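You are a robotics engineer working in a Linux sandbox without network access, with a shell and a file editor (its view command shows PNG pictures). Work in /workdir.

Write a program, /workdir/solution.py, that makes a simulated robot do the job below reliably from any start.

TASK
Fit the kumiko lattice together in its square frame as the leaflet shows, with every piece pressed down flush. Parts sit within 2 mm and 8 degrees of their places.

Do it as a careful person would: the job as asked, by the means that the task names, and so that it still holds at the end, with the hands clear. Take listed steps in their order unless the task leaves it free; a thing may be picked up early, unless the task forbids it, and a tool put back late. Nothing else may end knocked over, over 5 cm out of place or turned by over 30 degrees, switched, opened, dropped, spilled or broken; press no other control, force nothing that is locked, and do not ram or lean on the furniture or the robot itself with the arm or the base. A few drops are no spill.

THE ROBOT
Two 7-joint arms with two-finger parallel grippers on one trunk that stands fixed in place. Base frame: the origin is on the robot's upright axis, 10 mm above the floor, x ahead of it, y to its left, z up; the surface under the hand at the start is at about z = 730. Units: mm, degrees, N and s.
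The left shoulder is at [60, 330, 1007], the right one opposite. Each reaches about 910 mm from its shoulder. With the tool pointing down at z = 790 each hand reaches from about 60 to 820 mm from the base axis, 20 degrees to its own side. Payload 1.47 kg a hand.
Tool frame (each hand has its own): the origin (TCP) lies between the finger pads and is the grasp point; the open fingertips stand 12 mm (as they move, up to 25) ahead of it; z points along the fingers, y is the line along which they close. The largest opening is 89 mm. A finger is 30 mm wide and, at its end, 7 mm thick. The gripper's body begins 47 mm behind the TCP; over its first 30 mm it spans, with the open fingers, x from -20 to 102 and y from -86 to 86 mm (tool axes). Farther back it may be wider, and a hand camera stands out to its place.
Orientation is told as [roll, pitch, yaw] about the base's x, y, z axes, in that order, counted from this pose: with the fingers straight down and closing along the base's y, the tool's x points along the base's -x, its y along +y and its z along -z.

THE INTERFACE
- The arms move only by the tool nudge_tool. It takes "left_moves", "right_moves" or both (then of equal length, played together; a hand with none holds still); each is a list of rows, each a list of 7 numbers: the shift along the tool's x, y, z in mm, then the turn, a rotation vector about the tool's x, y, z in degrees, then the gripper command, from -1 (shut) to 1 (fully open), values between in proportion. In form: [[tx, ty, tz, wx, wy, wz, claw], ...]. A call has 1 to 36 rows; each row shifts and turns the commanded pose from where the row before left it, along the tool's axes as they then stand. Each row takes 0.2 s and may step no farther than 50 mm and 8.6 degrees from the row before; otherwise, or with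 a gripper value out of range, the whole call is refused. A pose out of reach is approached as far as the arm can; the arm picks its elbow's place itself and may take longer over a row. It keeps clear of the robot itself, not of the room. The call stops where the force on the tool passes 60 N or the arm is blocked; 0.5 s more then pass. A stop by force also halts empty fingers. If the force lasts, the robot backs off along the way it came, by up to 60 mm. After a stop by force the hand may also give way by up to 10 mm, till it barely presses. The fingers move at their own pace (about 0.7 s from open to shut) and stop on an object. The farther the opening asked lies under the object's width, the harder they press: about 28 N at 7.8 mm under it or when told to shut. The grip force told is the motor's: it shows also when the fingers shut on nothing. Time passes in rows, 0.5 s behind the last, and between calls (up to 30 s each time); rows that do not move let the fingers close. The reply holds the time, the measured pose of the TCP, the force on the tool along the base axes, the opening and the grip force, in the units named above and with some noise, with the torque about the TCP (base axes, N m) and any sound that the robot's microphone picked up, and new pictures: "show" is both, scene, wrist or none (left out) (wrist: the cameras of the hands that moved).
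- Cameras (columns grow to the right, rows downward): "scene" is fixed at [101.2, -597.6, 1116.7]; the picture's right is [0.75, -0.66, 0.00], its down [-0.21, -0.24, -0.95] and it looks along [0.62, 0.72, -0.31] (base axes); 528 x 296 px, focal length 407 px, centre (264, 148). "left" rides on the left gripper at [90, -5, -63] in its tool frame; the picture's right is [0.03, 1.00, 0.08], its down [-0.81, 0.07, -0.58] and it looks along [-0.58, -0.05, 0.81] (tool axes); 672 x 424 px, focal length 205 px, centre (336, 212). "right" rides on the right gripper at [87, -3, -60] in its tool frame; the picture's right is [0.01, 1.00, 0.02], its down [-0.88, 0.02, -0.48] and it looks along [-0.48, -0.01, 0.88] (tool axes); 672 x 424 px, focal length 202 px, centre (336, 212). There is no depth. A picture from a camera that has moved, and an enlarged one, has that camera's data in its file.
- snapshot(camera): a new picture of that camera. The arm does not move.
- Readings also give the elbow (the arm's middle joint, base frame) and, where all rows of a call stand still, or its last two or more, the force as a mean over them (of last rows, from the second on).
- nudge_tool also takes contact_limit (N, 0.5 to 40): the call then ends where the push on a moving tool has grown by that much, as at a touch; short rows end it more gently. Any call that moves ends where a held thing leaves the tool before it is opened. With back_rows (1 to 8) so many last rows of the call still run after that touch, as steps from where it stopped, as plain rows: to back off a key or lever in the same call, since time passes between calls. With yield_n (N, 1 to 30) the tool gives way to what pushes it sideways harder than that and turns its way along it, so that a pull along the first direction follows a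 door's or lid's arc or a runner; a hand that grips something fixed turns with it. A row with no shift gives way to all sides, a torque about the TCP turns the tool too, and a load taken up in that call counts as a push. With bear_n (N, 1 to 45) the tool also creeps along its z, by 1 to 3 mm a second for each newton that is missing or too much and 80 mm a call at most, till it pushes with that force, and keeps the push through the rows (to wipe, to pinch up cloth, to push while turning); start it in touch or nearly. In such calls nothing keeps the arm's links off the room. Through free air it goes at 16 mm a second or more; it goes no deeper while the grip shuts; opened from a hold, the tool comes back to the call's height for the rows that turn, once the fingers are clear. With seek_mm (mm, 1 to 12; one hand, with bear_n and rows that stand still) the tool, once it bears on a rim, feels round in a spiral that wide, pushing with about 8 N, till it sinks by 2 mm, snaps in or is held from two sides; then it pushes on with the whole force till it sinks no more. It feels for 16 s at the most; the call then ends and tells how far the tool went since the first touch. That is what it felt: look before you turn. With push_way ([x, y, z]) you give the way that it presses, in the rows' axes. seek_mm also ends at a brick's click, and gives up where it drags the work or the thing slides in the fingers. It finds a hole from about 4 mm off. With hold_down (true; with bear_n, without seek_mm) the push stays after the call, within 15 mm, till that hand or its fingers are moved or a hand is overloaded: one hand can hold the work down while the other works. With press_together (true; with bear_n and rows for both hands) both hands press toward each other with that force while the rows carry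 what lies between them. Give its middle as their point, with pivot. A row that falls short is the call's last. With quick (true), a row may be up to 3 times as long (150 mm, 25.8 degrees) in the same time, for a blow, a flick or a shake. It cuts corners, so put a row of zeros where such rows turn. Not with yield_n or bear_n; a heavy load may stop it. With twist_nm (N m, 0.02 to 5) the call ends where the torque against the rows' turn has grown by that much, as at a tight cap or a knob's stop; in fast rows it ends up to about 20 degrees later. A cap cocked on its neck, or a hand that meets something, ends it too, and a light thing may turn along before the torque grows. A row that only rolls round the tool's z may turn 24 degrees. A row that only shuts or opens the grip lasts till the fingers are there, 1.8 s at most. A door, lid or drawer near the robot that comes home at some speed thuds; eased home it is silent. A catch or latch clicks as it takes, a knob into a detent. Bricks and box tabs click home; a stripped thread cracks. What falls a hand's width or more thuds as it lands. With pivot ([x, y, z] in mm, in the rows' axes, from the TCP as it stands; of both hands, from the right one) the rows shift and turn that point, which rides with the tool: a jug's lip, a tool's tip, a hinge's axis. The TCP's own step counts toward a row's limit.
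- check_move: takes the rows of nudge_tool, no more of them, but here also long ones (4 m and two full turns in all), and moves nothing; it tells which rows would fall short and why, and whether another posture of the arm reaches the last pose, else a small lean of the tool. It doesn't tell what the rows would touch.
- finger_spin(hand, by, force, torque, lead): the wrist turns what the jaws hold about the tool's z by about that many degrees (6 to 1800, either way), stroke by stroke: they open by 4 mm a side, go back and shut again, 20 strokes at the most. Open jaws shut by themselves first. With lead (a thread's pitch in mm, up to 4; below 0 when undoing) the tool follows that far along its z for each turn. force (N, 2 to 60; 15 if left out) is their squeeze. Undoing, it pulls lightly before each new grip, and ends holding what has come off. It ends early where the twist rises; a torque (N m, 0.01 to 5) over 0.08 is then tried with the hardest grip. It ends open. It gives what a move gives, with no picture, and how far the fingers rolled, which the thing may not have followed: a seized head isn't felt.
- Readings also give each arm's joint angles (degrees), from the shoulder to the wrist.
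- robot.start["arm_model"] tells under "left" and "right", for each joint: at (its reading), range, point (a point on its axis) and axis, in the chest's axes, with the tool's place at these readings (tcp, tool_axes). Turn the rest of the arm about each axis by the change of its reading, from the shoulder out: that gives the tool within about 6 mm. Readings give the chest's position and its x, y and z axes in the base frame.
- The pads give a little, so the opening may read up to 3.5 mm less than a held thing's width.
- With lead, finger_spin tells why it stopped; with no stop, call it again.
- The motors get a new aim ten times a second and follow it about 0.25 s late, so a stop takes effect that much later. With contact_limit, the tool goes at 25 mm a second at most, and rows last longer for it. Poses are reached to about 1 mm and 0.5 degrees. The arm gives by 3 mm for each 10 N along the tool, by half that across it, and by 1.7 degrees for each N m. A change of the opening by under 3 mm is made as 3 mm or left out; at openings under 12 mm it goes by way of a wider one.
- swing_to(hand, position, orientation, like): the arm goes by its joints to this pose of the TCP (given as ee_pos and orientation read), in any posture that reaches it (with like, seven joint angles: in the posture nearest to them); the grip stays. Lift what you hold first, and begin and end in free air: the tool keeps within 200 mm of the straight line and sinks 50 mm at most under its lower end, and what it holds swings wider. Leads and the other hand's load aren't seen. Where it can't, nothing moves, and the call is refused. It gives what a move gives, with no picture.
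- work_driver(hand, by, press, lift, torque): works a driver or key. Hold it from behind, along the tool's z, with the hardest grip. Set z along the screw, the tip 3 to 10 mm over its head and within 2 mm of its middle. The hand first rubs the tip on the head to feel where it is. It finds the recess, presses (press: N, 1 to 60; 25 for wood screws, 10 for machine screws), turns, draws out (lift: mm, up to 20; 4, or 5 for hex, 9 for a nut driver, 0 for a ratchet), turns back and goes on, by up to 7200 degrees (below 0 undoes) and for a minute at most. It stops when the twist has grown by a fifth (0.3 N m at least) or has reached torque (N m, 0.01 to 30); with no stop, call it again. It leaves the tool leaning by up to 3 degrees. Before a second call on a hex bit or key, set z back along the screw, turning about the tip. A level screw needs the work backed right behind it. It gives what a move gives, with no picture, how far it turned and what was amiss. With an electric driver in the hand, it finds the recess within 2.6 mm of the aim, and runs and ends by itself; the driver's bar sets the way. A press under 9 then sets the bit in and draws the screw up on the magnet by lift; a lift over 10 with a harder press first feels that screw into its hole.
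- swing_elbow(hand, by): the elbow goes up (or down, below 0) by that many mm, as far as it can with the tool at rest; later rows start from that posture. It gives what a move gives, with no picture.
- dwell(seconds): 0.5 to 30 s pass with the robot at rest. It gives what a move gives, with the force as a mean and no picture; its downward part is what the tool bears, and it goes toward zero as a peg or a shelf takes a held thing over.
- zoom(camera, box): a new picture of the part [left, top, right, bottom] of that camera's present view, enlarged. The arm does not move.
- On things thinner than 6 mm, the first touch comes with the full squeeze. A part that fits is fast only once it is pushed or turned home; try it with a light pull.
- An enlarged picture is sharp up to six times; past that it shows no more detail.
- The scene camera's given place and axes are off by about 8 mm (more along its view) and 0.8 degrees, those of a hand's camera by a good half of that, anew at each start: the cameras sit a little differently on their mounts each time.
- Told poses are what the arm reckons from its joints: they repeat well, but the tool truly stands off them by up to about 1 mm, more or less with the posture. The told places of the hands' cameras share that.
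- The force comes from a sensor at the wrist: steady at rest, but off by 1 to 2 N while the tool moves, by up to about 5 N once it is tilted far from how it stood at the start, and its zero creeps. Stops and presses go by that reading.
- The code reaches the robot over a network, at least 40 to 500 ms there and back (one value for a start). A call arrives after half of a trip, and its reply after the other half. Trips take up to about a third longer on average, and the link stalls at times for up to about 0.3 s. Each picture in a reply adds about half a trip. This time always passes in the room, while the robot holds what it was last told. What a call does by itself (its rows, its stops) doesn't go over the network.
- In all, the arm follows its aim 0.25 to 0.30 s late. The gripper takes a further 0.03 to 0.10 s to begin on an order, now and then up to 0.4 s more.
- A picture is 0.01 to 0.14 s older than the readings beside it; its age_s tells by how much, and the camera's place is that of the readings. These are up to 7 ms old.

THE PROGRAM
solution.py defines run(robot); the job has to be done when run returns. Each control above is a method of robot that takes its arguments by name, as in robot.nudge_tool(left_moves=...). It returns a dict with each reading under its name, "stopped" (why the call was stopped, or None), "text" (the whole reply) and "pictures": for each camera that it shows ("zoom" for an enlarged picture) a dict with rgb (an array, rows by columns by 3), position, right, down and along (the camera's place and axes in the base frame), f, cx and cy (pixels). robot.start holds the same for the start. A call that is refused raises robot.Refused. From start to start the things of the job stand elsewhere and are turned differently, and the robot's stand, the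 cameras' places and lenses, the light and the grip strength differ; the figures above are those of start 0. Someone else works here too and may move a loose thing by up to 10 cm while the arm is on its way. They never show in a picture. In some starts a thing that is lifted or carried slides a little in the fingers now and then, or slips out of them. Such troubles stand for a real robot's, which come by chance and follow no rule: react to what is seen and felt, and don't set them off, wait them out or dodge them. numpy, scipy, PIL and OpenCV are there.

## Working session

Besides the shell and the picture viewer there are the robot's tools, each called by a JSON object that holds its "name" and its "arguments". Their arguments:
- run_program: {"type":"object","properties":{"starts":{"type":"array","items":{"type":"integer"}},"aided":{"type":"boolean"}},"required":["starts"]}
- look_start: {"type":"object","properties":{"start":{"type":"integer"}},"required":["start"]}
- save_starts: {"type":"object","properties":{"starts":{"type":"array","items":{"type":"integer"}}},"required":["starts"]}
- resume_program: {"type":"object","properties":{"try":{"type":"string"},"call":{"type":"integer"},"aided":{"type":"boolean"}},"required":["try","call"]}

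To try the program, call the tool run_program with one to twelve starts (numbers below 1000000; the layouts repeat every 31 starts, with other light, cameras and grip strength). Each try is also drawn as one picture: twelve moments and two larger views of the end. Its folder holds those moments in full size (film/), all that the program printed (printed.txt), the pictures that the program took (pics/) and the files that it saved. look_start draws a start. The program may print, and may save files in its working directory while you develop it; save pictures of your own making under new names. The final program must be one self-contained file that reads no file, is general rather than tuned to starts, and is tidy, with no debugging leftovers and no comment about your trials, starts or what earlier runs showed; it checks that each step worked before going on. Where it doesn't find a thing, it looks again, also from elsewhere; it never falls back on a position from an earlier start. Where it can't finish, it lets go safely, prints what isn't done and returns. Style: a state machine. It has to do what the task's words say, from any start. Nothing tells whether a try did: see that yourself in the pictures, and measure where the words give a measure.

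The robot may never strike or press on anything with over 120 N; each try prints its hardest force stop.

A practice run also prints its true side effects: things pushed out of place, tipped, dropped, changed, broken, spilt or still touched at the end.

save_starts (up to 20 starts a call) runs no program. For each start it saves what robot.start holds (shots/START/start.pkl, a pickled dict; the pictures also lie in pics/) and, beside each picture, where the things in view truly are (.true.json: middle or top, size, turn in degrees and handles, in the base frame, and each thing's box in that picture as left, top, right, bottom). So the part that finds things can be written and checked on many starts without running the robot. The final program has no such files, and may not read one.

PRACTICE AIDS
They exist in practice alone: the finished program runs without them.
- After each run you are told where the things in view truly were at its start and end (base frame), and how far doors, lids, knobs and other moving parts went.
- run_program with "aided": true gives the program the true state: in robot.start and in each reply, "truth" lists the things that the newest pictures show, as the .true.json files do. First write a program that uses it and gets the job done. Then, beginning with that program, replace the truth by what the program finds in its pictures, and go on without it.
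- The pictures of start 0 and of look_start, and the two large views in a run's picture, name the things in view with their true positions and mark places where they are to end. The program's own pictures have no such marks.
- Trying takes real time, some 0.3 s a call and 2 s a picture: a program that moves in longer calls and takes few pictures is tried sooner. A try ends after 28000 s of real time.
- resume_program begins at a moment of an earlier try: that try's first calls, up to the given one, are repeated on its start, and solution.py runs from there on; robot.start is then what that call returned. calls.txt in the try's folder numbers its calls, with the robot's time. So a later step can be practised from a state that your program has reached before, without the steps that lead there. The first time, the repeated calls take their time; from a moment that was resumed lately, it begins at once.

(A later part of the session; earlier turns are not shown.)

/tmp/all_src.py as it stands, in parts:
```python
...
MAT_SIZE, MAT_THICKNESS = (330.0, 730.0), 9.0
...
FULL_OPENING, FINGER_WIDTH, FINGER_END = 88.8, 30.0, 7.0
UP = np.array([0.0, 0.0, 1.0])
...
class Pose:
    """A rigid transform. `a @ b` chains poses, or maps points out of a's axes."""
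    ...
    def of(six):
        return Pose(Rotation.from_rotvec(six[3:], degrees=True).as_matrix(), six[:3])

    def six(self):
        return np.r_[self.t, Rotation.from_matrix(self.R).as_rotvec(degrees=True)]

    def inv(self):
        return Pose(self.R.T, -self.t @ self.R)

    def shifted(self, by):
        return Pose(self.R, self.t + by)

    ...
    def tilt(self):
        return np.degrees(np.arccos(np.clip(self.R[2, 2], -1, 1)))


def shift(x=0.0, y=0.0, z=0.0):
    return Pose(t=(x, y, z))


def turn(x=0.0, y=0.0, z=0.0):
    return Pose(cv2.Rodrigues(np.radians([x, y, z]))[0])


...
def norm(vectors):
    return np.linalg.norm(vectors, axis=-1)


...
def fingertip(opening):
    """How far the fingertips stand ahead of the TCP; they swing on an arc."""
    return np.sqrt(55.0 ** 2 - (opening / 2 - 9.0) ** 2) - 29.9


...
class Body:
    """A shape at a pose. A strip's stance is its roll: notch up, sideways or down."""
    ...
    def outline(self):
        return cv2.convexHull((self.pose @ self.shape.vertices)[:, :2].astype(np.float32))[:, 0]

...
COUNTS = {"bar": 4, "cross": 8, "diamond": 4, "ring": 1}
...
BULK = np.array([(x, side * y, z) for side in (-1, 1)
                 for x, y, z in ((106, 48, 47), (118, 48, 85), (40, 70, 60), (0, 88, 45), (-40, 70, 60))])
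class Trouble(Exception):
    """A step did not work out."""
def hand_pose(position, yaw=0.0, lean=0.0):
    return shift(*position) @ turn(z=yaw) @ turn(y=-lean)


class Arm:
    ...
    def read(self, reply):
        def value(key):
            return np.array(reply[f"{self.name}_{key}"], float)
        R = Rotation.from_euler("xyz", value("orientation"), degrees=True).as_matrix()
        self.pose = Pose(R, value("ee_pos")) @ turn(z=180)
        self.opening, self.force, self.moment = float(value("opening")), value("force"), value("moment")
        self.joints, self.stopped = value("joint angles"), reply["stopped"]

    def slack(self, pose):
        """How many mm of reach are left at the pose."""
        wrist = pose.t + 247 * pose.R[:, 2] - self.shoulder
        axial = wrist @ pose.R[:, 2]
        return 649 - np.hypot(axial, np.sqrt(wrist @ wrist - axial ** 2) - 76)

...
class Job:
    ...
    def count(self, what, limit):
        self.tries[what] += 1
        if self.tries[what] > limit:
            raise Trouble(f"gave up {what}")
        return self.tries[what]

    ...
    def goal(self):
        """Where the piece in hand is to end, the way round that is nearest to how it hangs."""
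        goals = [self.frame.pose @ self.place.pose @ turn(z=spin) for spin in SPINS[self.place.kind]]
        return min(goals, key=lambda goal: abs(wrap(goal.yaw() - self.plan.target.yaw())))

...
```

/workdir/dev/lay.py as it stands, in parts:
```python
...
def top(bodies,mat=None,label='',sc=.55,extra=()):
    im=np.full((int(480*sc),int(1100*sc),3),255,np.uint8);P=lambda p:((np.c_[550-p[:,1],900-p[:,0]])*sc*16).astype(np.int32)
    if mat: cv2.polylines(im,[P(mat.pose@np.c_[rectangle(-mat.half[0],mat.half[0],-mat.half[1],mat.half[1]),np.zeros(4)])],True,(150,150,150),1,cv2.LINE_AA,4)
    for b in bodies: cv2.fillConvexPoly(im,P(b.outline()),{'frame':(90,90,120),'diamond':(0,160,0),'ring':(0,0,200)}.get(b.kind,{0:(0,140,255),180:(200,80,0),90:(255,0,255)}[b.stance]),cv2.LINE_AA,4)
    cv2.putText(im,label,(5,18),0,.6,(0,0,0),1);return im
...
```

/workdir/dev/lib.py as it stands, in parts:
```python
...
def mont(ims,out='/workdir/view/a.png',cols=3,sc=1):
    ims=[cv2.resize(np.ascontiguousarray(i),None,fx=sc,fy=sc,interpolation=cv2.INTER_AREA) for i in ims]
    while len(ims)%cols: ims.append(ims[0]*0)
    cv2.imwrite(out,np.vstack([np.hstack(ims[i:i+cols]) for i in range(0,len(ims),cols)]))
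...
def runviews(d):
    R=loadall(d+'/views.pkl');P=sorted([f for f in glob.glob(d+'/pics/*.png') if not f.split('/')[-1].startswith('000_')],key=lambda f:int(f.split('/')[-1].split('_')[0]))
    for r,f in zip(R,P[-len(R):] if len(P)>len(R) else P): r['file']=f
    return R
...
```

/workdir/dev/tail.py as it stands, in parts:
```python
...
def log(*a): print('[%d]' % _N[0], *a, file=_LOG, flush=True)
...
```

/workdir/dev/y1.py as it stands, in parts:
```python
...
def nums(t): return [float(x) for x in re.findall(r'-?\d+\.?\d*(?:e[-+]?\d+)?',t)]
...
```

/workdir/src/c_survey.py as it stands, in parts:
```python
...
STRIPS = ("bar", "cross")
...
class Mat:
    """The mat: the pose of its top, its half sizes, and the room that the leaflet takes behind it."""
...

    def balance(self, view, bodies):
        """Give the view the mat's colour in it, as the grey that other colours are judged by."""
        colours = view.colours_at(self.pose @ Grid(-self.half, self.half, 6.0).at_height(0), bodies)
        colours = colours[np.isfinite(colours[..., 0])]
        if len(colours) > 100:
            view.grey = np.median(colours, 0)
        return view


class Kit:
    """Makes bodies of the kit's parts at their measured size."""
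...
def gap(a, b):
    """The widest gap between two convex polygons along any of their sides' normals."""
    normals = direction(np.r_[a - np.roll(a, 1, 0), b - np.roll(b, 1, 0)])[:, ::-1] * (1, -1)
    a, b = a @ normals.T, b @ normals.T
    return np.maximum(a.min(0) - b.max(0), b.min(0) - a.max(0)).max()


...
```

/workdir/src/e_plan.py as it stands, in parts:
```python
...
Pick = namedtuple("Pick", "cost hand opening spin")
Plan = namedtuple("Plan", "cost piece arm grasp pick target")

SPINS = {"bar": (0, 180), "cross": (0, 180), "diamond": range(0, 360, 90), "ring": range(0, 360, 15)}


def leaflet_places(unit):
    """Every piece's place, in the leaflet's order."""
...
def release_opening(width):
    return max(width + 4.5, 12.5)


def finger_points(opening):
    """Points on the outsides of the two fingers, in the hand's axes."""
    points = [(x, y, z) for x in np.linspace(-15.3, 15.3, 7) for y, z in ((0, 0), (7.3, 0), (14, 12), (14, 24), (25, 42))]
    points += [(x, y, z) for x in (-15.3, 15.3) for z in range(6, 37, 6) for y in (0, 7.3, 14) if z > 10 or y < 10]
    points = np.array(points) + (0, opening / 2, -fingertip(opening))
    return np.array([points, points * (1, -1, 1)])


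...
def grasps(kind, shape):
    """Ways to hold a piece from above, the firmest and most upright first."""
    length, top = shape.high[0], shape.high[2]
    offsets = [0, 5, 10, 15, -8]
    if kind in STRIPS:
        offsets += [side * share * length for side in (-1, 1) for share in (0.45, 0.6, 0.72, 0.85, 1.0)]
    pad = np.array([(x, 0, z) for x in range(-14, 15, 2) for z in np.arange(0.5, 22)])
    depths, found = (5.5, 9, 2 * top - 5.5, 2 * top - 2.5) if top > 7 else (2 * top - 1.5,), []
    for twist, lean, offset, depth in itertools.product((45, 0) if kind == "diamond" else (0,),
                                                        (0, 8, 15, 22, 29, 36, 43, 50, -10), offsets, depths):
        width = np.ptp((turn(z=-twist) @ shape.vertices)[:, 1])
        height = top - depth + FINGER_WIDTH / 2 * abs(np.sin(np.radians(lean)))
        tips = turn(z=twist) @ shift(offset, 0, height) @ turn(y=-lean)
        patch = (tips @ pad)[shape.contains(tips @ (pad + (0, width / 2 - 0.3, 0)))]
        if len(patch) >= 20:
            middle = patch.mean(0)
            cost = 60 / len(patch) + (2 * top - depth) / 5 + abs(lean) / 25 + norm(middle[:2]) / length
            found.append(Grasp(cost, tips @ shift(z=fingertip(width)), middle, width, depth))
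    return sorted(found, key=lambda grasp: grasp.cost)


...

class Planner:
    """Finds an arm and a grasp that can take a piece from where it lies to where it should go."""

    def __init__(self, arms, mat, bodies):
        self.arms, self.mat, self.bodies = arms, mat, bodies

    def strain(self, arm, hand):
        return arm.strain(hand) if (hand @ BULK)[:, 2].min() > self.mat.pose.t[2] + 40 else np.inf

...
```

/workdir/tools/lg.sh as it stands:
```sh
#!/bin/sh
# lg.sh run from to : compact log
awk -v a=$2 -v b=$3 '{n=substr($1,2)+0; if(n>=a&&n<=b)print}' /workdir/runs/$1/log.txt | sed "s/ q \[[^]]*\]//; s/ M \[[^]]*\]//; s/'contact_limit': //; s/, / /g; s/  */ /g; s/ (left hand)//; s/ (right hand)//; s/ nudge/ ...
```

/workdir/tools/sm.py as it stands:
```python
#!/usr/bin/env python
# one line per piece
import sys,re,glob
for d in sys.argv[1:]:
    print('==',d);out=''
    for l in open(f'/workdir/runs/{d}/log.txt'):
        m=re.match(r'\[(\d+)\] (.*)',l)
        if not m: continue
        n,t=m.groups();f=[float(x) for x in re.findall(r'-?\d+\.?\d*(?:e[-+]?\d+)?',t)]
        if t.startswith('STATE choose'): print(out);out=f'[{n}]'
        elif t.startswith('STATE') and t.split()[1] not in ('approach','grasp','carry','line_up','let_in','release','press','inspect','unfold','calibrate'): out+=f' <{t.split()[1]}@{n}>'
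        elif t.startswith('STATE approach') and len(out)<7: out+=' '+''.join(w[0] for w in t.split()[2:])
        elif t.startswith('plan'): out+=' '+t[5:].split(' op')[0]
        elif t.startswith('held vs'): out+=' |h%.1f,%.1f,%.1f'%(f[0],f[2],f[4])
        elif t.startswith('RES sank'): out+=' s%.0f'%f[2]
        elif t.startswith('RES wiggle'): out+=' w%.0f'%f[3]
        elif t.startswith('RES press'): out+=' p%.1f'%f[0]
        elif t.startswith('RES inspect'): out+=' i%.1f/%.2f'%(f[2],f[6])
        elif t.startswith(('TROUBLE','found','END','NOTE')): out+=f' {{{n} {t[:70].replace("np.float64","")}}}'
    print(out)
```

```bash
cd /workdir && cp -r src /tmp/src_014 && python - <<'EOF'
import re
p='src/e_plan.py';s=open(p).read()
s=s.replace('''Plan = namedtuple("Plan", "cost piece arm grasp pick target")
''','''Plan = namedtuple("Plan", "cost piece arm grasp pick target")
# The shut fingers come down at `hand` and slide the piece along by moving `way`.
Shove = namedtuple("Shove", "cost piece arm hand way")
''')
s=s.replace("(2 * top - depth) / 5 +","(2 * top - depth - 2.5) / 3 +")
i=s.index('class Planner:')
s=s[:i]+'''def cheapest(options):
    return min(filter(None, options), key=lambda option: option.cost, default=None)


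class Planner:
    """Finds the safest way to get a piece to its place. A cost is a rough measure of risk."""

    def __init__(self, arms, mat, lattice, loose, failed):
        self.arms, self.mat, self.loose, self.bodies, self.failed = arms, mat, loose, lattice + loose, failed

    def strain(self, arm, hand):
        return arm.strain(hand) if (hand @ BULK)[:, 2].min() > self.mat.pose.t[2] + 40 else np.inf

    def doubt(self, hand):
        """The extra cost of a hand pose that is much like ones that have failed."""
        return 3 * sum(norm((pose.inv() @ hand).six()) < 15 for pose in self.failed)

    def room(self, hand, opening, piece):
        """Each finger's clearance from everything but the piece."""
        points = (hand @ finger_points(opening)).reshape(-1, 3)
        room = np.full(len(points), 20.0)
        for body in self.bodies:
            if body is not piece and norm((body.pose.t - hand.t)[:2]) < norm(body.shape.high) + 45 + opening / 2:
                room = np.minimum(room, body.distance(points))
        return room.reshape(2, -1).min(1)

    def pick(self, arm, piece, grasp, spin, least_room=2.0):
        """How the arm can take the grasp on the piece that way round, if it can."""
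        hand = piece.pose @ turn(z=spin) @ grasp.hand
        strain = self.strain(arm, hand)
        if strain == np.inf or self.mat.height_of(hand @ finger_points(grasp.width + 5)).min() < 0.5:
            return None
        room = self.room(hand, grasp.width, piece)
        margins = np.minimum(room / 2, 4.5)
        if room.min() < least_room or margins.sum() < max(3.5, 12 - grasp.width):
            return None
        return Pick(strain + 8 / room.min() + self.doubt(hand), hand @ shift(y=(margins[0] - margins[1]) / 2),
                    grasp.width + margins.sum(), spin)

    def best_pick(self, arm, piece, grasp):
        return cheapest(self.pick(arm, piece, grasp, spin) for spin in SPINS[piece.kind])

    def release_height(self, piece, hand, width):
        """How far above that pose the hand must stop for its fingers to open; None if the piece would not be in."""
        for height in np.linspace(0, max(0, 2 * piece.shape.high[2] - 5.3), 5):
            if self.room(hand.shifted(UP * (height + 1.5)), release_opening(width), piece).min() > 1.5:
                return height
        return None

    def put(self, arm, piece, grasp, goal):
        """The cost of the best way round to put the piece at the goal, and that pose of it."""
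        options = [(self.strain(arm, goal @ turn(z=spin) @ grasp.hand), spin) for spin in SPINS[piece.kind]]
        for strain, spin in sorted(options)[:2]:
            target = goal @ turn(z=spin)
            height = self.release_height(piece, target @ grasp.hand, grasp.width) if strain < np.inf else None
            if height is not None:
                return strain + height / (4 if piece.kind == "bar" else 12), target
        return np.inf, None

    def pressing(self, arm, point, opening):
        """The most upright pose, turned as little as may be, that sets the fingertips on the point."""
        for lean, twist in itertools.product(range(0, 61, 6), (0, 45, -45, 90, -90)):
            hand = hand_pose(point, arm.pose.yaw() + twist, lean) @ shift(FINGER_WIDTH / 2 * (lean > 0), 0, fingertip(opening))
            if self.strain(arm, hand) < np.inf:
                return hand
        raise Trouble("a piece is out of reach for pressing")

    def direct(self, pieces, goal, limit=np.inf):
        """The best plan that takes one of these like pieces to the goal in one grasp, if any."""
        best = None
        for grasp, arm in itertools.product(grasps(pieces[0].kind, pieces[0].shape), self.arms):
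            if grasp.cost + 0.5 > limit:
                break
            strain, target = self.put(arm, pieces[0], grasp, goal)
            for piece in pieces:
                pick = grasp.cost + strain + 0.4 < limit and self.best_pick(arm, piece, grasp)
                if pick and grasp.cost + strain + pick.cost < limit:
                    limit = grasp.cost + strain + pick.cost
                    best = Plan(limit, piece, arm, grasp, pick, target)
        return best

    def free_spots(self, piece):
        """Copies of the piece at level, uncluttered places, those handiest to both arms first."""
        half, spots = self.mat.half, []
        outlines = [body.outline() for body in self.bodies if body is not piece]
        for x, y, yaw in itertools.product(np.arange(-half[0] - 70, 60, 25), range(-300, 301, 30), (90, 0)):
            ground = -MAT_THICKNESS if x < -half[0] else 0
            pose = self.mat.pose @ shift(x, y, ground + piece.shape.high[2]) @ turn(z=yaw)
            spots.append((norm(pose.t[:2] - HANDY), ground, Body(piece.kind, piece.shape, pose, piece.stance)))
        for _, ground, spot in sorted(spots, key=lambda entry: entry[0]):
            beyond = self.mat.beyond(spot.pose @ spot.shape.vertices)
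            level = beyond.min() > 18 if ground else beyond.max() < -18
            if level and all(gap(spot.outline(), outline) > 30 for outline in outlines):
                yield spot

    def relay(self, pieces, goal, limit=np.inf):
        """A plan that sets one of the pieces down where it can be taken afresh for the goal."""
        for spot in itertools.islice(self.free_spots(pieces[0]), 0, 30, 10):
            second = self.direct([spot], goal)
            first = second and self.direct(pieces, spot.pose, limit - second.cost)
            if first:
                return first._replace(cost=first.cost + second.cost)
        return None

    def taking(self, piece, limit=8.0):
        """The cost of the best way just to take the piece, up to the limit."""
        for grasp, arm in itertools.product(grasps(piece.kind, piece.shape), self.arms):
            pick = grasp.cost + 0.5 < limit and self.best_pick(arm, piece, grasp)
            if pick:
                limit = min(limit, grasp.cost + pick.cost)
        return limit

    def shove(self, strip, lane, distance):
        """The best way to slide the strip that far along the x of `lane`, its pose either way round."""
        options, (length, _, top) = [], strip.shape.high
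        for twist, lean, roll in itertools.product((0, 90, 180, 270), (0, 20, 40), (0, 25, -25)):
            attitude = turn(z=twist) @ turn(y=-lean) @ turn(x=roll)
            points = (attitude @ finger_points(0)).reshape(-1, 3)
            z = 3 - top - points[:, 2].min()
            x = -length - 6 - points[points[:, 2] + z < top + 2, 0].max()
            low = points[points[:, 2] + z < top - 3, 1]
            for y, arm in itertools.product(np.linspace(3 - low.max(), -3 - low.min(), 3), self.arms):
                hand, way = lane @ shift(x, y, z) @ attitude, lane.R[:, 0] * (distance + 6)
                cost = self.strain(arm, hand) + self.strain(arm, hand.shifted(way)) + (lean + abs(roll) + 2 * abs(y)) / 50
                if cost < np.inf:
                    room = min(self.room(hand.shifted(way * share), 0, strip).min() for share in np.linspace(0, 1, 4))
                    options.append(room > 2.5 and Shove(cost + 3 / room + self.doubt(hand), strip, arm, hand, way))
        return cheapest(options)

    def freeing(self, piece, limit=np.inf):
        """The best shove, of the piece or of a strip beside it, after which the piece is easier to take."""
        options, before = [], self.taking(piece)
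        strips = [body for body in self.loose
                  if body.kind in STRIPS and body.pose.tilt() < 4 and gap(body.outline(), piece.outline()) < 20]
        for strip, spin in itertools.product(strips if before > 3 else [], (0, 180)):
            home, lane = strip.pose, shift(*strip.pose.t) @ turn(z=strip.pose.yaw() + spin)
            outlines = [body.outline() for body in self.bodies if body is not strip]
            for distance in (20, 35, 50, 70, 90):
                strip.pose = home.shifted(lane.R[:, 0] * distance)
                beyond = self.mat.beyond(strip.pose @ strip.shape.vertices)
                level = beyond.mean() < -12 if self.mat.beyond(home.t) < 0 else beyond.min() > 3
                free = level and min(gap(strip.outline(), outline) for outline in outlines) > -2
                after = self.taking(piece, min(before - 1, limit - 3)) if free else np.inf
                strip.pose = home
                if not free:
                    break
                shove = after < min(before - 1, limit - 3) and self.shove(strip, lane, distance)
                options.append(shove and shove._replace(cost=shove.cost + after + 3 + distance / 100))
        return cheapest(options)

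    def next_move(self, pieces, goal):
        """The safest Plan or Shove toward getting one of these like pieces to the goal, if any."""
        best = self.direct(pieces, goal)
        if not best or best.cost > 4:
            best = cheapest([best, self.relay(pieces, goal, best.cost if best else np.inf)])
        if not best or best.cost > 5:
            best = cheapest([best, *(self.freeing(piece, best.cost if best else np.inf) for piece in pieces)])
        return best
'''
s=s.replace('''SPINS = {''','''# Where, on the table, both arms reach with ease.
HANDY = np.array([480.0, 0.0])
SPINS = {''')
open(p,'w').write(s)
p='src/c_survey.py';s=open(p).read()
s=s.replace('''    def balance(self''','''    def height_of(self, points):
        """How high the points stand over the mat or, beside it, over the table."""
        return points[..., 2] - self.pose.t[2] + MAT_THICKNESS * (self.beyond(points) > 0)

    def balance(self''')
open(p,'w').write(s)
EOF
cd dev && cat > y3.py <<'EOF'
# planner coverage on (jittered) layouts: y3.py seed0 seed1
from lay import *
class A(Arm):
    def __init__(s,n): s.name=n;s.load=np.zeros((0,3));s.side=1 if n=='left' else -1;s.shoulder=np.array([60.,330*s.side,1007])
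arms=[A('left'),A('right')]
def desc(p):
    if isinstance(p,Shove): return 'SHOVE %s%d %s w%d t%d c%.1f'%(p.piece.kind[0],p.piece.stance,p.arm.name[0].upper(),p.way[0],p.hand.tilt(),p.cost)
    g=p.grasp;return '%s l%d d%d m%d c%.1f'%(p.arm.name[0].upper(),round(g.hand.tilt()),g.depth,g.middle[0],p.cost)
def scene(seed):
    d=f'/workdir/runs/010_start{124+seed%12}';u,fr,mo=pickle.load(open(d+'/cal.pkl','rb'));kit=Kit(u);fr=kit.body('frame',Pose.of(fr))
    mp,half,P=pickle.load(open(d+'/found.pkl','rb'));mat=Mat(Pose.of(mp),half);loose=[kit.body(k,Pose.of(p),st) for k,st,p in P]
    rng=np.random.default_rng(seed)
    for b in loose*2 if seed>=12 else []:
        if b.pose.tilt()>3: continue
        for _ in range(6):
            old=b.pose;b.pose=old.shifted([*rng.normal(0,10,2),0])@turn(z=rng.normal(0,2.5 if b.kind=='bar' else 8))
            if all(gap(b.outline(),o.outline())>1.5 for o in [fr]+loose if o is not b) and (mat.beyond(b.pose.t)<-6 if mat.beyond(old.t)<0 else mat.beyond(b.pose@b.shape.vertices).min()>1): break
            b.pose=old
    return kit,mat,fr,loose
if __name__=='__main__':
 for seed in range(int(sys.argv[1]),int(sys.argv[2])):
    kit,mat,fr,loose=scene(seed);lat=[fr];out=[];t=time.time()
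    for a in arms: a.obstacles=[mat.leaflet]
    for place in leaflet_places(kit.unit):
        c=[p for p in loose if (p.kind,p.stance)==(place.kind,place.stance)];goal=fr.pose@place.pose;o=[];show=False
        for _ in range(4):
            p=Planner(arms,mat,lat,loose,[]).next_move(c,goal)
            if not p: break
            show|=p.cost>5
            if isinstance(p,Shove): p.piece.pose=p.piece.pose.shifted(p.way*(1-6/norm(p.way)));o.append(desc(p));p=None;continue
            p.piece.pose=p.target
            if norm(p.target.t-goal.t)<1: o.append(desc(p));break
            o.append('RELAY '+desc(p));p=None;show=True
        q=p.piece if p else c[0]
        if not p: o.append('FAIL');show=True;cv2.imwrite(f'/tmp/fail{seed}.png',top(lat[:1]+loose,mat,f'{seed} {place.name}'));q.pose=goal
        if show: out.append(''.join(w[0] for w in place.name.split())+': '+' > '.join(o))
        loose.remove(q);lat.append(q)
    print(seed,'%.0fs'%(time.time()-t),' | '.join(out),flush=True)
EOF
(python y3.py 0 6 > /tmp/a.txt 2>&1 &  python y3.py 6 12 > /tmp/b.txt 2>&1; wait); cat /tmp/a.txt /tmp/b.txt
```

```text
0 9s frlcp: RELAY R l0 d16 m0 c3.3 > L l22 d16 m0 c2.1 | nllcp: RELAY R l8 d16 m3 c4.4 > L l0 d16 m0 c0.8
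1 8s 
2 5s 
3 12s nlb: L l0 d9 m47 c6.1 | nrlcp: FAIL | flucp: RELAY R l0 d14 m0 c3.7 > L l15 d14 m-3 c2.6
4 11s llb: L l15 d16 m61 c5.1
5 8s nlb: RELAY L l0 d14 m-84 c2.8 > R l0 d14 m0 c0.9 | nllcp: RELAY R l8 d14 m-27 c3.7 > L l0 d14 m0 c0.9 | r: L l29 d11 m0 c5.7
6 5s 
7 11s nlb: SHOVE b0 L w-55 t39 c6.9 > L l29 d16 m-85 c3.7 | nllcp: RELAY R l0 d16 m-24 c2.9 > L l0 d16 m0 c0.8
8 8s 
9 12s flucp: RELAY R l0 d16 m0 c4.3 > L l22 d16 m-12 c3.1 | nrucp: SHOVE c180 R w-95 t0 c5.6 > R l15 d16 m-11 c2.9
10 18s nlb: SHOVE b180 L w55 t0 c6.1 > L l0 d16 m-78 c2.6 | flucp: RELAY R l0 d16 m0 c4.5 > L l29 d16 m-14 c3.6 | frucp: SHOVE c180 R w-72 t0 c5.2 > R l22 d16 m-12 c3.0 | nrucp: FAIL | rd: L l43 d13 m0 c5.9
11 10s nllcp: RELAY R l0 d15 m0 c1.9 > L l0 d15 m0 c0.9 | rd: L l50 d15 m0 c5.1 | r: R l15 d12 m0 c5.0
```

```bash
cd /workdir/dev && python -c "
from lib import *
mont([cv2.imread(f'/tmp/fail{s}.png') for s in (3,10)],cols=2)"; cd ..; tools/sm.py 014_start158 | sed -n 7,11p
```

```text
[148] fllcp R l15 d14 m2 c2.5 |h0.3,0.8,0.0 s0 p-0.7 p-0.6 i0.5/0.80
[174] frlcp R l8 d14 m3 c2.5 |h0.6,0.4,-0.1 s1 p-0.3 p-0.3 i0.4/0.78
[199] nllcp R l8 d14 m3 c2.5 |h0.9,1.0,-0.4 s0 p-0.2 p-0.3 i1.1/0.72
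[224] nrlcp R l29 d14 m-3 r10 c5.2 |h0.2,0.9,-0.0 s0 p-0.3 p-0.0 i0.7/0.72
[249] flucp L l36 d14 m13 c4.8 |h-0.1,0.2,-0.8 s8 p0.3 i0.5/0.87
```

View /workdir/view/a.png

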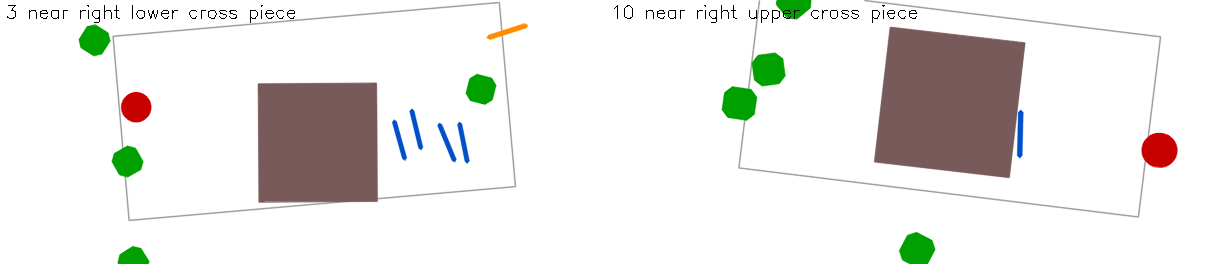

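```bash
cd /workdir && tools/lg.sh 014_start158 226 238; echo; tools/lg.sh 014_start162 69 80
```

```text
[226] fit refit cross 1 moved [ 0.85 -0.17 0.69 -0.38 0.98 0.67] sup 0.61 n 71
[226] share 0.9777777777777777
[226] STATE grasp near right lower cross piece
[227] . r 2 t 458.7 [838.5 -372.2 816.3] [-12.8 23.0 101.6] F [-0.5 0.5 0.4] op 17.5 g 0.0 
[228] . r 4 t 460.1 [839.1 -372.2 804.1] [-12.5 23.4 101.7] F [-0.2 0.4 0.5] op 17.5 g 0.1 
[229] . r 9 {3.0} t 462.5 [839.3 -372.7 787.1] [-12.3 22.6 101.7] F [-0.6 0.3 0.3] op 17.5 g 0.0 
[230] . r 2 t 463.7 [839.2 -372.7 786.9] [-12.3 22.6 101.7] F [-0.7 0.4 0.4] op 6.5 g 26.8 
[230] STATE carry near right lower cross piece
[231] . r 4 t 465.1 [839.3 -373.3 794.7] [-12.3 22.6 101.8] F [-0.3 0.2 0.2] op 6.5 g 26.9 
[232] . r 25 t 470.7 [576.4 -91.7 829.5] [0.2 35.8 -134.4] F [-0.2 0.6 -0.4] op 6.5 g 26.4 
[233] . r 3 {2.5} t 471.9 [575.7 -92.5 819.0] [0.5 36.5 -134.2] F [0.1 0.6 -0.3] op 6.5 g 27.0 
[233] STATE line_up near right lower cross piece
[235] fit fit_lattice frame 8 moved [-0.13 0.45 -0.24 0.01 0.06 0.05] sup 0.71 n 715
[235] fit line_up cross 1 moved [ 0.45 0.17 0.37 -0.02 -0.04 -0.09] sup 0.63 n 44
[235] fit line_up cross 1 moved [ 0.58 0.2 1.03 -0.01 -1.04 -0.05] sup 0.65 n 42
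[235] held vs plan [ 0.18 0.17 0.92 -0.02 -0.04 -0.09] off [ 0.16 0.08 21.53 -0.47 -0.57 -0.28]
[235] STATE let_in near right lower cross piece
[236] . r 3 t 473.6 [576.6 -92.9 816.7] [-0.1 35.7 -134.0] F [-0.1 0.8 -0.1] op 6.5 g 26.7 
[237] . r 13 {2.5} t 476.9 [576.3 -93.0 798.0] [-0.1 35.7 -134.5] F [0.0 0.6 0.2] op 6.5 g 26.3 S 13: TOUCH; 
[237] RES sank to [-0.07 -0.53 0.46 0.01 0.23 -0.22] 0.0 3.0
[237] STATE release near right lower cross piece
[238] . r 2 t 478.7 [576.3 -93.0 798.0] [-0.1 35.7 -134.5] F [0.0 0.6 -0.1] op 12.9 g 0.2 

[69] fit refit bar 1 moved [ 0.76 -0.78 0.3 0.03 0. -0.11] sup 0.69 n 137
[69] share 0.5962753371280782
[69] STATE grasp near long bar
[70] . l 2 t 182.6 [654.6 254.9 801.6] [20.0 0.0 -172.2] F [-0.3 0.0 0.4] op 18.7 g 0.1 
[71] . l 4 t 184.1 [653.8 256.4 789.9] [20.0 0.0 -172.2] F [-0.1 -0.2 0.5] op 18.7 g 0.0 
[72] . l 5 {3.0} t 185.9 [654.0 256.7 782.0] [20.0 0.0 -172.7] F [-0.2 0.0 0.6] op 18.7 g 0.0 
[73] . l 2 t 187.2 [653.9 256.5 782.0] [20.1 0.0 -172.7] F [0.5 -0.3 1.7] op 10.8 g 27.6 
[73] STATE carry near long bar
[74] . l 3 t 188.6 [653.2 256.3 789.2] [20.0 0.0 -172.7] F [-0.2 0.0 0.1] op 10.8 g 28.4 
[75] . l 20 t 193.3 [648.6 102.6 830.8] [-0.1 0.0 97.7] F [-0.2 0.1 0.0] op 10.8 g 27.4 
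[76] . l 3 {2.5} t 194.7 [648.0 102.9 819.3] [-0.1 0.0 97.8] F [-0.2 0.2 0.0] op 10.8 g 27.4 
[76] STATE line_up near long bar
[78] fit fit_lattice frame 2 moved [ 0.17 0.53 -0.22 0.16 -0.11 -0. ] sup 0.64 n 547
[78] fit line_up bar 1 moved [ 0.14 -1.11 0.71 -0.02 -0.1 -0.32] sup 0.34 n 150
[78] fit line_up bar 1 moved [ 3.73 -0.58 4.69 -0.06 -1.45 -0.11] sup 0.36 n 146
[78] held vs plan [ 0.15 -1.11 0.07 -0.02 -0.1 -0.32] off [ 0.38 -0.77 24.6 -0.02 -0.26 -0.28]
[78] STATE let_in near long bar
[79] . l 4 t 197.0 [648.1 102.8 816.3] [0.1 -0.7 98.3] F [-0.2 0.0 0.0] op 10.8 g 27.8 
[80] . l 15 {2.5} t 198.4 [648.5 103.1 814.4] [0.2 -0.6 98.2] F [-0.4 0.0 0.8] op 10.8 g 27.4 S 3: TOUCH; 
[80] RES sank to [-0.03 -0.41 19.7 -0.33 0.34 0.12] 0.0 3.0
```

```bash
cd /workdir/dev && python - <<'EOF'
from lib import *
for d in ('014_start158','014_start162'):
    print([r['n'] for r in runviews('/workdir/runs/'+d) if 224<r['n']<240 or 67<r['n']<82])
EOF
```

```text
[68, 70, 78, 79, 226, 234, 235]
[69, 77, 78]
```

```bash
cd /workdir && python - <<'EOF'
p='src/e_plan.py';s=open(p).read()
i=s.index('    def pick(');j=s.index('    def best_pick')
s=s[:i]+'''    def pick(self, arm, piece, grasp, spin, least_room=2.0):
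        """How the arm can take the grasp on the piece that way round, if it can.

        For more reach the hand may roll a little, as a strip rocks square between the pads.
        """
        for roll in (0, 10, -10, 20, -20) if piece.kind in STRIPS else (0,):
            hand = piece.pose @ turn(z=spin) @ shift(*grasp.middle) @ turn(x=roll) @ shift(*-grasp.middle) @ grasp.hand
            strain = self.strain(arm, hand)
            if strain < np.inf or arm.slack(hand) < -80:
                break
        width = grasp.width + grasp.depth * abs(np.sin(np.radians(roll)))
        if strain == np.inf or self.mat.height_of(hand @ finger_points(width + 5)).min() < 0.5:
            return None
        room = self.room(hand, width, piece)
        margins = np.minimum(room / 2, 4.5)
        if room.min() < least_room or margins.sum() < max(3.5, 12 - width):
            return None
        return Pick(strain + abs(roll) / 5 + 8 / room.min() + self.doubt(hand),
                    hand @ shift(y=(margins[0] - margins[1]) / 2), width + margins.sum(), spin)

'''+s[j:]
s=s.replace('''            for y, arm in itertools.product(np.linspace(3 - low.max(), -3 - low.min(), 3), self.arms):
                hand, way = lane @ shift(x, y, z) @ attitude, lane.R[:, 0] * (distance + 6)
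                cost = self.strain(arm, hand) + self.strain(arm, hand.shifted(way)) + (lean + abs(roll) + 2 * abs(y)) / 50
                if cost < np.inf:
                    room = min(self.room(hand.shifted(way * share), 0, strip).min() for share in np.linspace(0, 1, 4))
                    options.append(room > 2.5 and Shove(cost + 3 / room + self.doubt(hand), strip, arm, hand, way))
''','''            for cover, side, arm in itertools.product((7, 4, 1.5, -1), (-1, 1), self.arms):
                hand = lane @ shift(x, side * (cover - (side * low).max()), z) @ attitude
                cost = self.strain(arm, hand) + self.strain(arm, hand.shifted(way)) + (lean + abs(roll)) / 50 + (7 - cover) / 6
                if cost < min((option.cost for option in options), default=np.inf):
                    room = min(self.room(hand.shifted(way * share), 0, strip).min() for share in np.linspace(0, 1, 4))
                    if room > 1.8:
                        options.append(Shove(cost + 3 / room + self.doubt(hand), strip, arm, hand, way))
''')
s=s.replace("options, (length, _, top) = [], strip.shape.high","options, (length, _, top), way = [], strip.shape.high, lane.R[:, 0] * (distance + SHOVE_RUN_UP)")
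s=s.replace("x = -length - 6 -","x = -length - SHOVE_RUN_UP -").replace("SPINS = {","SHOVE_RUN_UP = 5.0\nSPINS = {")
open(p,'w').write(s)
EOF
sed -i 's/1-6\/norm/1-SHOVE_RUN_UP\/norm/' dev/y3.py
cd dev; (python y3.py 0 24 > /tmp/a.txt 2>&1 &  python y3.py 24 48 > /tmp/b.txt 2>&1; wait); cat /tmp/a.txt /tmp/b.txt | python -c "
import sys,re
for l in sys.stdin:
    h=l.split(' ',2);P=h[2].strip().split(' | ')
    print(h[0],h[1],'R',l.count('RELAY'),'S',l.count('SHOVE'),[p for p in P if 'FAIL' in p or any(float(c)>7 for c in re.findall(r' c(\d+\.\d)',p)) or ' d5' in p or ' d9' in p])"
```

```text
0 9s R 2 S 0 []
1 8s R 0 S 0 []
2 6s R 0 S 0 []
3 15s R 1 S 0 ['nlb: L l0 d9 m47 c6.1']
4 15s R 0 S 0 []
5 9s R 2 S 0 []
6 5s R 0 S 0 []
7 14s R 1 S 1 []
8 8s R 0 S 0 []
9 12s R 1 S 1 []
10 25s R 1 S 2 ['nrucp: SHOVE c180 R w-94 t0 c7.4 > R l10 d16 m-23 c3.1']
11 11s R 1 S 0 []
12 21s R 2 S 2 ['nlb: SHOVE b0 L w-74 t39 c7.7 > L l0 d16 m-79 c1.6']
13 12s R 2 S 0 []
14 10s R 2 S 0 []
15 11s R 1 S 0 []
16 16s R 1 S 1 []
17 8s R 0 S 0 []
18 10s R 1 S 0 []
19 9s R 2 S 0 []
20 10s R 1 S 0 []
21 20s R 1 S 1 []
22 20s R 2 S 1 []
23 20s R 1 S 1 ['nlb: L l0 d9 m10 c5.8']
24 17s R 1 S 1 []
25 10s R 1 S 0 []
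26 6s R 0 S 0 []
27 25s R 1 S 1 []
28 7s R 0 S 0 []
29 9s R 1 S 0 []
30 19s R 0 S 1 ['nlb: SHOVE b0 L w54 t0 c7.7 > L l36 d13 m83 c5.0']
31 9s R 2 S 0 []
32 6s R 0 S 0 []
33 8s R 1 S 0 []
34 8s R 2 S 0 []
35 16s R 5 S 0 []
36 42s R 2 S 2 []
37 9s R 0 S 0 []
38 16s R 0 S 0 ['flb: L l0 d9 m0 c5.0']
39 10s R 1 S 0 []
40 8s R 0 S 0 []
41 10s R 1 S 0 []
42 5s R 0 S 0 []
43 14s R 3 S 0 []
44 6s R 0 S 0 []
45 16s R 1 S 1 []
46 8s R 1 S 0 []
47 11s R 1 S 0 []
```

```bash
cd /workdir/dev && python - <<'EOF'
from y1 import *
for s in range(156,167):
    L=open(f'/workdir/runs/014_start{s}/log.txt').read().split('\n');u=nums([l for l in L if '] cal ' in l][-1].split('cal')[1])[0]/206;o={}
    for i,l in enumerate(L):
        if 'STATE carry' in l:
            op=float(L[i-1].split(' op ')[1].split()[0]);k=[k for k in COUNTS if k in l][0]
            w={'bar':[8.04],'cross':[6.1],'ring':[50.8],'diamond':[51.2,(25.6+7.15)*2**.5]}[k];o.setdefault(k[0],[]).append(round(min((op-x*u for x in w),key=abs),1))
    print(s,o)
EOF
grep -h "\] cal\|fit sight" ../runs/014_start155/log.txt ../runs/014_start162/log.txt | cut -c1-150; grep -h "STATE calibrate" -B4 ../runs/014_start160/log.txt | cut -c1-200
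```

```text
156 {'b': [-0.2, -0.2, -0.2, -0.2], 'c': [0.5, 0.1, 0.1, 0.1, 0.1, 0.1, 0.1, 0.5], 'd': [0.1, 0.1, 0.1, 0.1], 'r': [-0.3]}
157 {'b': [-0.0, -0.0, -0.0, -0.0], 'c': [0.1, 0.1, 0.1, 0.1, 0.1, 0.1, 0.4, 0.1], 'd': [0.2, -0.1, 0.2, -0.1], 'r': [0.0]}
158 {'b': [0.1, 0.1, 0.1, 0.1], 'c': [0.2, 0.2, 0.2, 0.2, 0.2, 0.2, 0.2, 0.2], 'd': [-0.2, -0.2, -0.2, -0.2], 'r': [0.1]}
159 {'b': [0.1, 0.1, 0.1, 0.1], 'c': [-0.1, 0.3, 0.3, -0.1, 0.3, -0.1, 0.3, 0.3], 'd': [0.3, 0.3, 0.3, 0.3], 'r': [0.8]}
160 {'b': [-0.1]}
161 {'b': [0.1, 0.1, 0.1, 0.1], 'c': [0.5, -0.0, 0.5, 0.5, 0.5, 0.5, 0.5, 0.5], 'd': [-0.1, -0.1]}
162 {'b': [-0.2, 1.1]}
163 {'b': [0.1, 0.1, 0.1, 0.1], 'c': [0.1, 0.1, 0.1, 0.1, 0.1, 0.1, 0.4, 0.1], 'd': [0.4]}
164 {'b': [0.0, 0.0, 0.0, 0.0], 'c': [0.0, 0.0, 0.0, 0.0, 0.0, 0.0, 0.0, 0.0], 'd': [0.1, 0.1, 0.1, 0.1], 'r': [0.2]}
165 {'b': [-0.2, -0.2, -0.2, -0.2], 'c': [0.4, 0.4, 0.4, 0.4, 0.4, 0.4, 0.4]}
166 {'b': [0.1, 0.1, 0.1, 0.1], 'c': [-0.0, -0.0]}
[5]     fit sight frame 1 moved [-0.25  0.23  3.18  0.21 -0.2  -0.25] sup 0.55 n 448
[7]     fit sight frame 1 moved [ 4.15  2.   10.14  0.35 -0.45 -0.19] sup 0.60 n 270
[9]     fit sight frame 1 moved [ 1.36 -4.54  9.16 -0.45 -0.28  2.59] sup 0.33 n 305
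[11]     fit sight frame 1 moved [ 1.25 -3.02 11.13  0.6   0.05 -0.34] sup 0.57 n 349
[13]     fit sight frame 1 moved [ 0.63  0.93  5.55  0.1  -0.33 -0.08] sup 0.56 n 383
[16]     fit sight frame 1 moved [ 2.87  3.38  7.7  -0.52  0.15  2.53] sup 0.63 n 349
[18]     fit sight frame 1 moved [ 2.44 -0.26  9.13 -0.3  -0.59 -0.23] sup 0.61 n 256
[20]     fit sight frame 1 moved [ 1.57  1.69 10.04 -0.21  0.41 -0.33] sup 0.64 n 375
[22]     fit sight frame 1 moved [-0.22  0.82 10.73 -0.36  0.05  2.43] sup 0.61 n 366
[22] cal 250.23732080749573 [693.99  78.78 766.88   0.     0.    -0.6 ] [3.19 3.57 9.49 2.32 2.21 2.04 3.31 5.32 5.15]
[6]     fit sight frame 1 moved [ 0.62  0.52  8.51  0.26  0.04 -0.57] sup 0.52 n 424
[8]     fit sight frame 1 moved [ 2.96  0.87 15.75  0.29  0.09 -0.56] sup 0.58 n 301
[10]     fit sight frame 1 moved [ 2.51  5.81  7.2   0.18 -0.72 -0.74] sup 0.55 n 282
[12]     fit sight frame 1 moved [ 2.81 -0.48  7.96  0.3   0.36 -0.66] sup 0.59 n 344
[14]     fit sight frame 1 moved [ 0.95  0.91  8.46  0.15  0.11 -0.44] sup 0.57 n 374
[17]     fit sight frame 1 moved [ 0.8   2.3   6.26  0.02  0.04 -0.84] sup 0.59 n 385
[19]     fit sight frame 1 moved [ 3.69 -1.43  7.82  0.09  0.25 -0.87] sup 0.64 n 279
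[21]     fit sight frame 1 moved [ 0.94  1.82  9.22 -0.09 -0.15 -0.87] sup 0.57 n 416
[23]     fit sight frame 1 moved [ 2.14  0.95  9.92 -0.12  0.03 -0.81] sup 0.55 n 369
[23] cal 247.26943324892787 [683.63 106.91 766.02   0.     0.     7.77] [0.58 0.36 0.83 0.65 0.19 0.43 0.65 0.66 0.41]
[1]   . l nudge 7  t 2.3 [429.8, 349.6, 1019.6] [-0.2, 0.3, -40.0] F [-0.1, 0.3, -0.3] M [-0.03, -0.01, 0.0] op 88.9 g 0.1 q [-30, -22, 23, 128, 9, 73, 129]  
[2]   . l swing 0  t 5.6 [479.9, 289.6, 999.3] [0.2, -0.1, 179.8] F [-0.1, 0.3, 0.0] M [-0.04, -0.01, 0.01] op 88.9 g 0.1 q [27, -11, -20, 122, -4, 68, 8]  
[3]   . r nudge 7  t 7.9 [429.4, -349.6, 1020.2] [0.1, 0.2, 40.3] F [-0.2, -0.2, 0.3] M [0.02, -0.03, 0.01] op 88.9 g 0.0 q [-18, -21, 13, 129, 5, 72, 132]  
[4]   . r swing 0  t 11.5 [480.1, -289.9, 999.9] [0.2, 0.1, 179.8] F [0.0, 0.0, 0.2] M [0.0, 0.0, 0.0] op 88.9 g 0.0 q [-36, -13, 39, 122, 9, 68, -2]  
[4] STATE calibrate None
```

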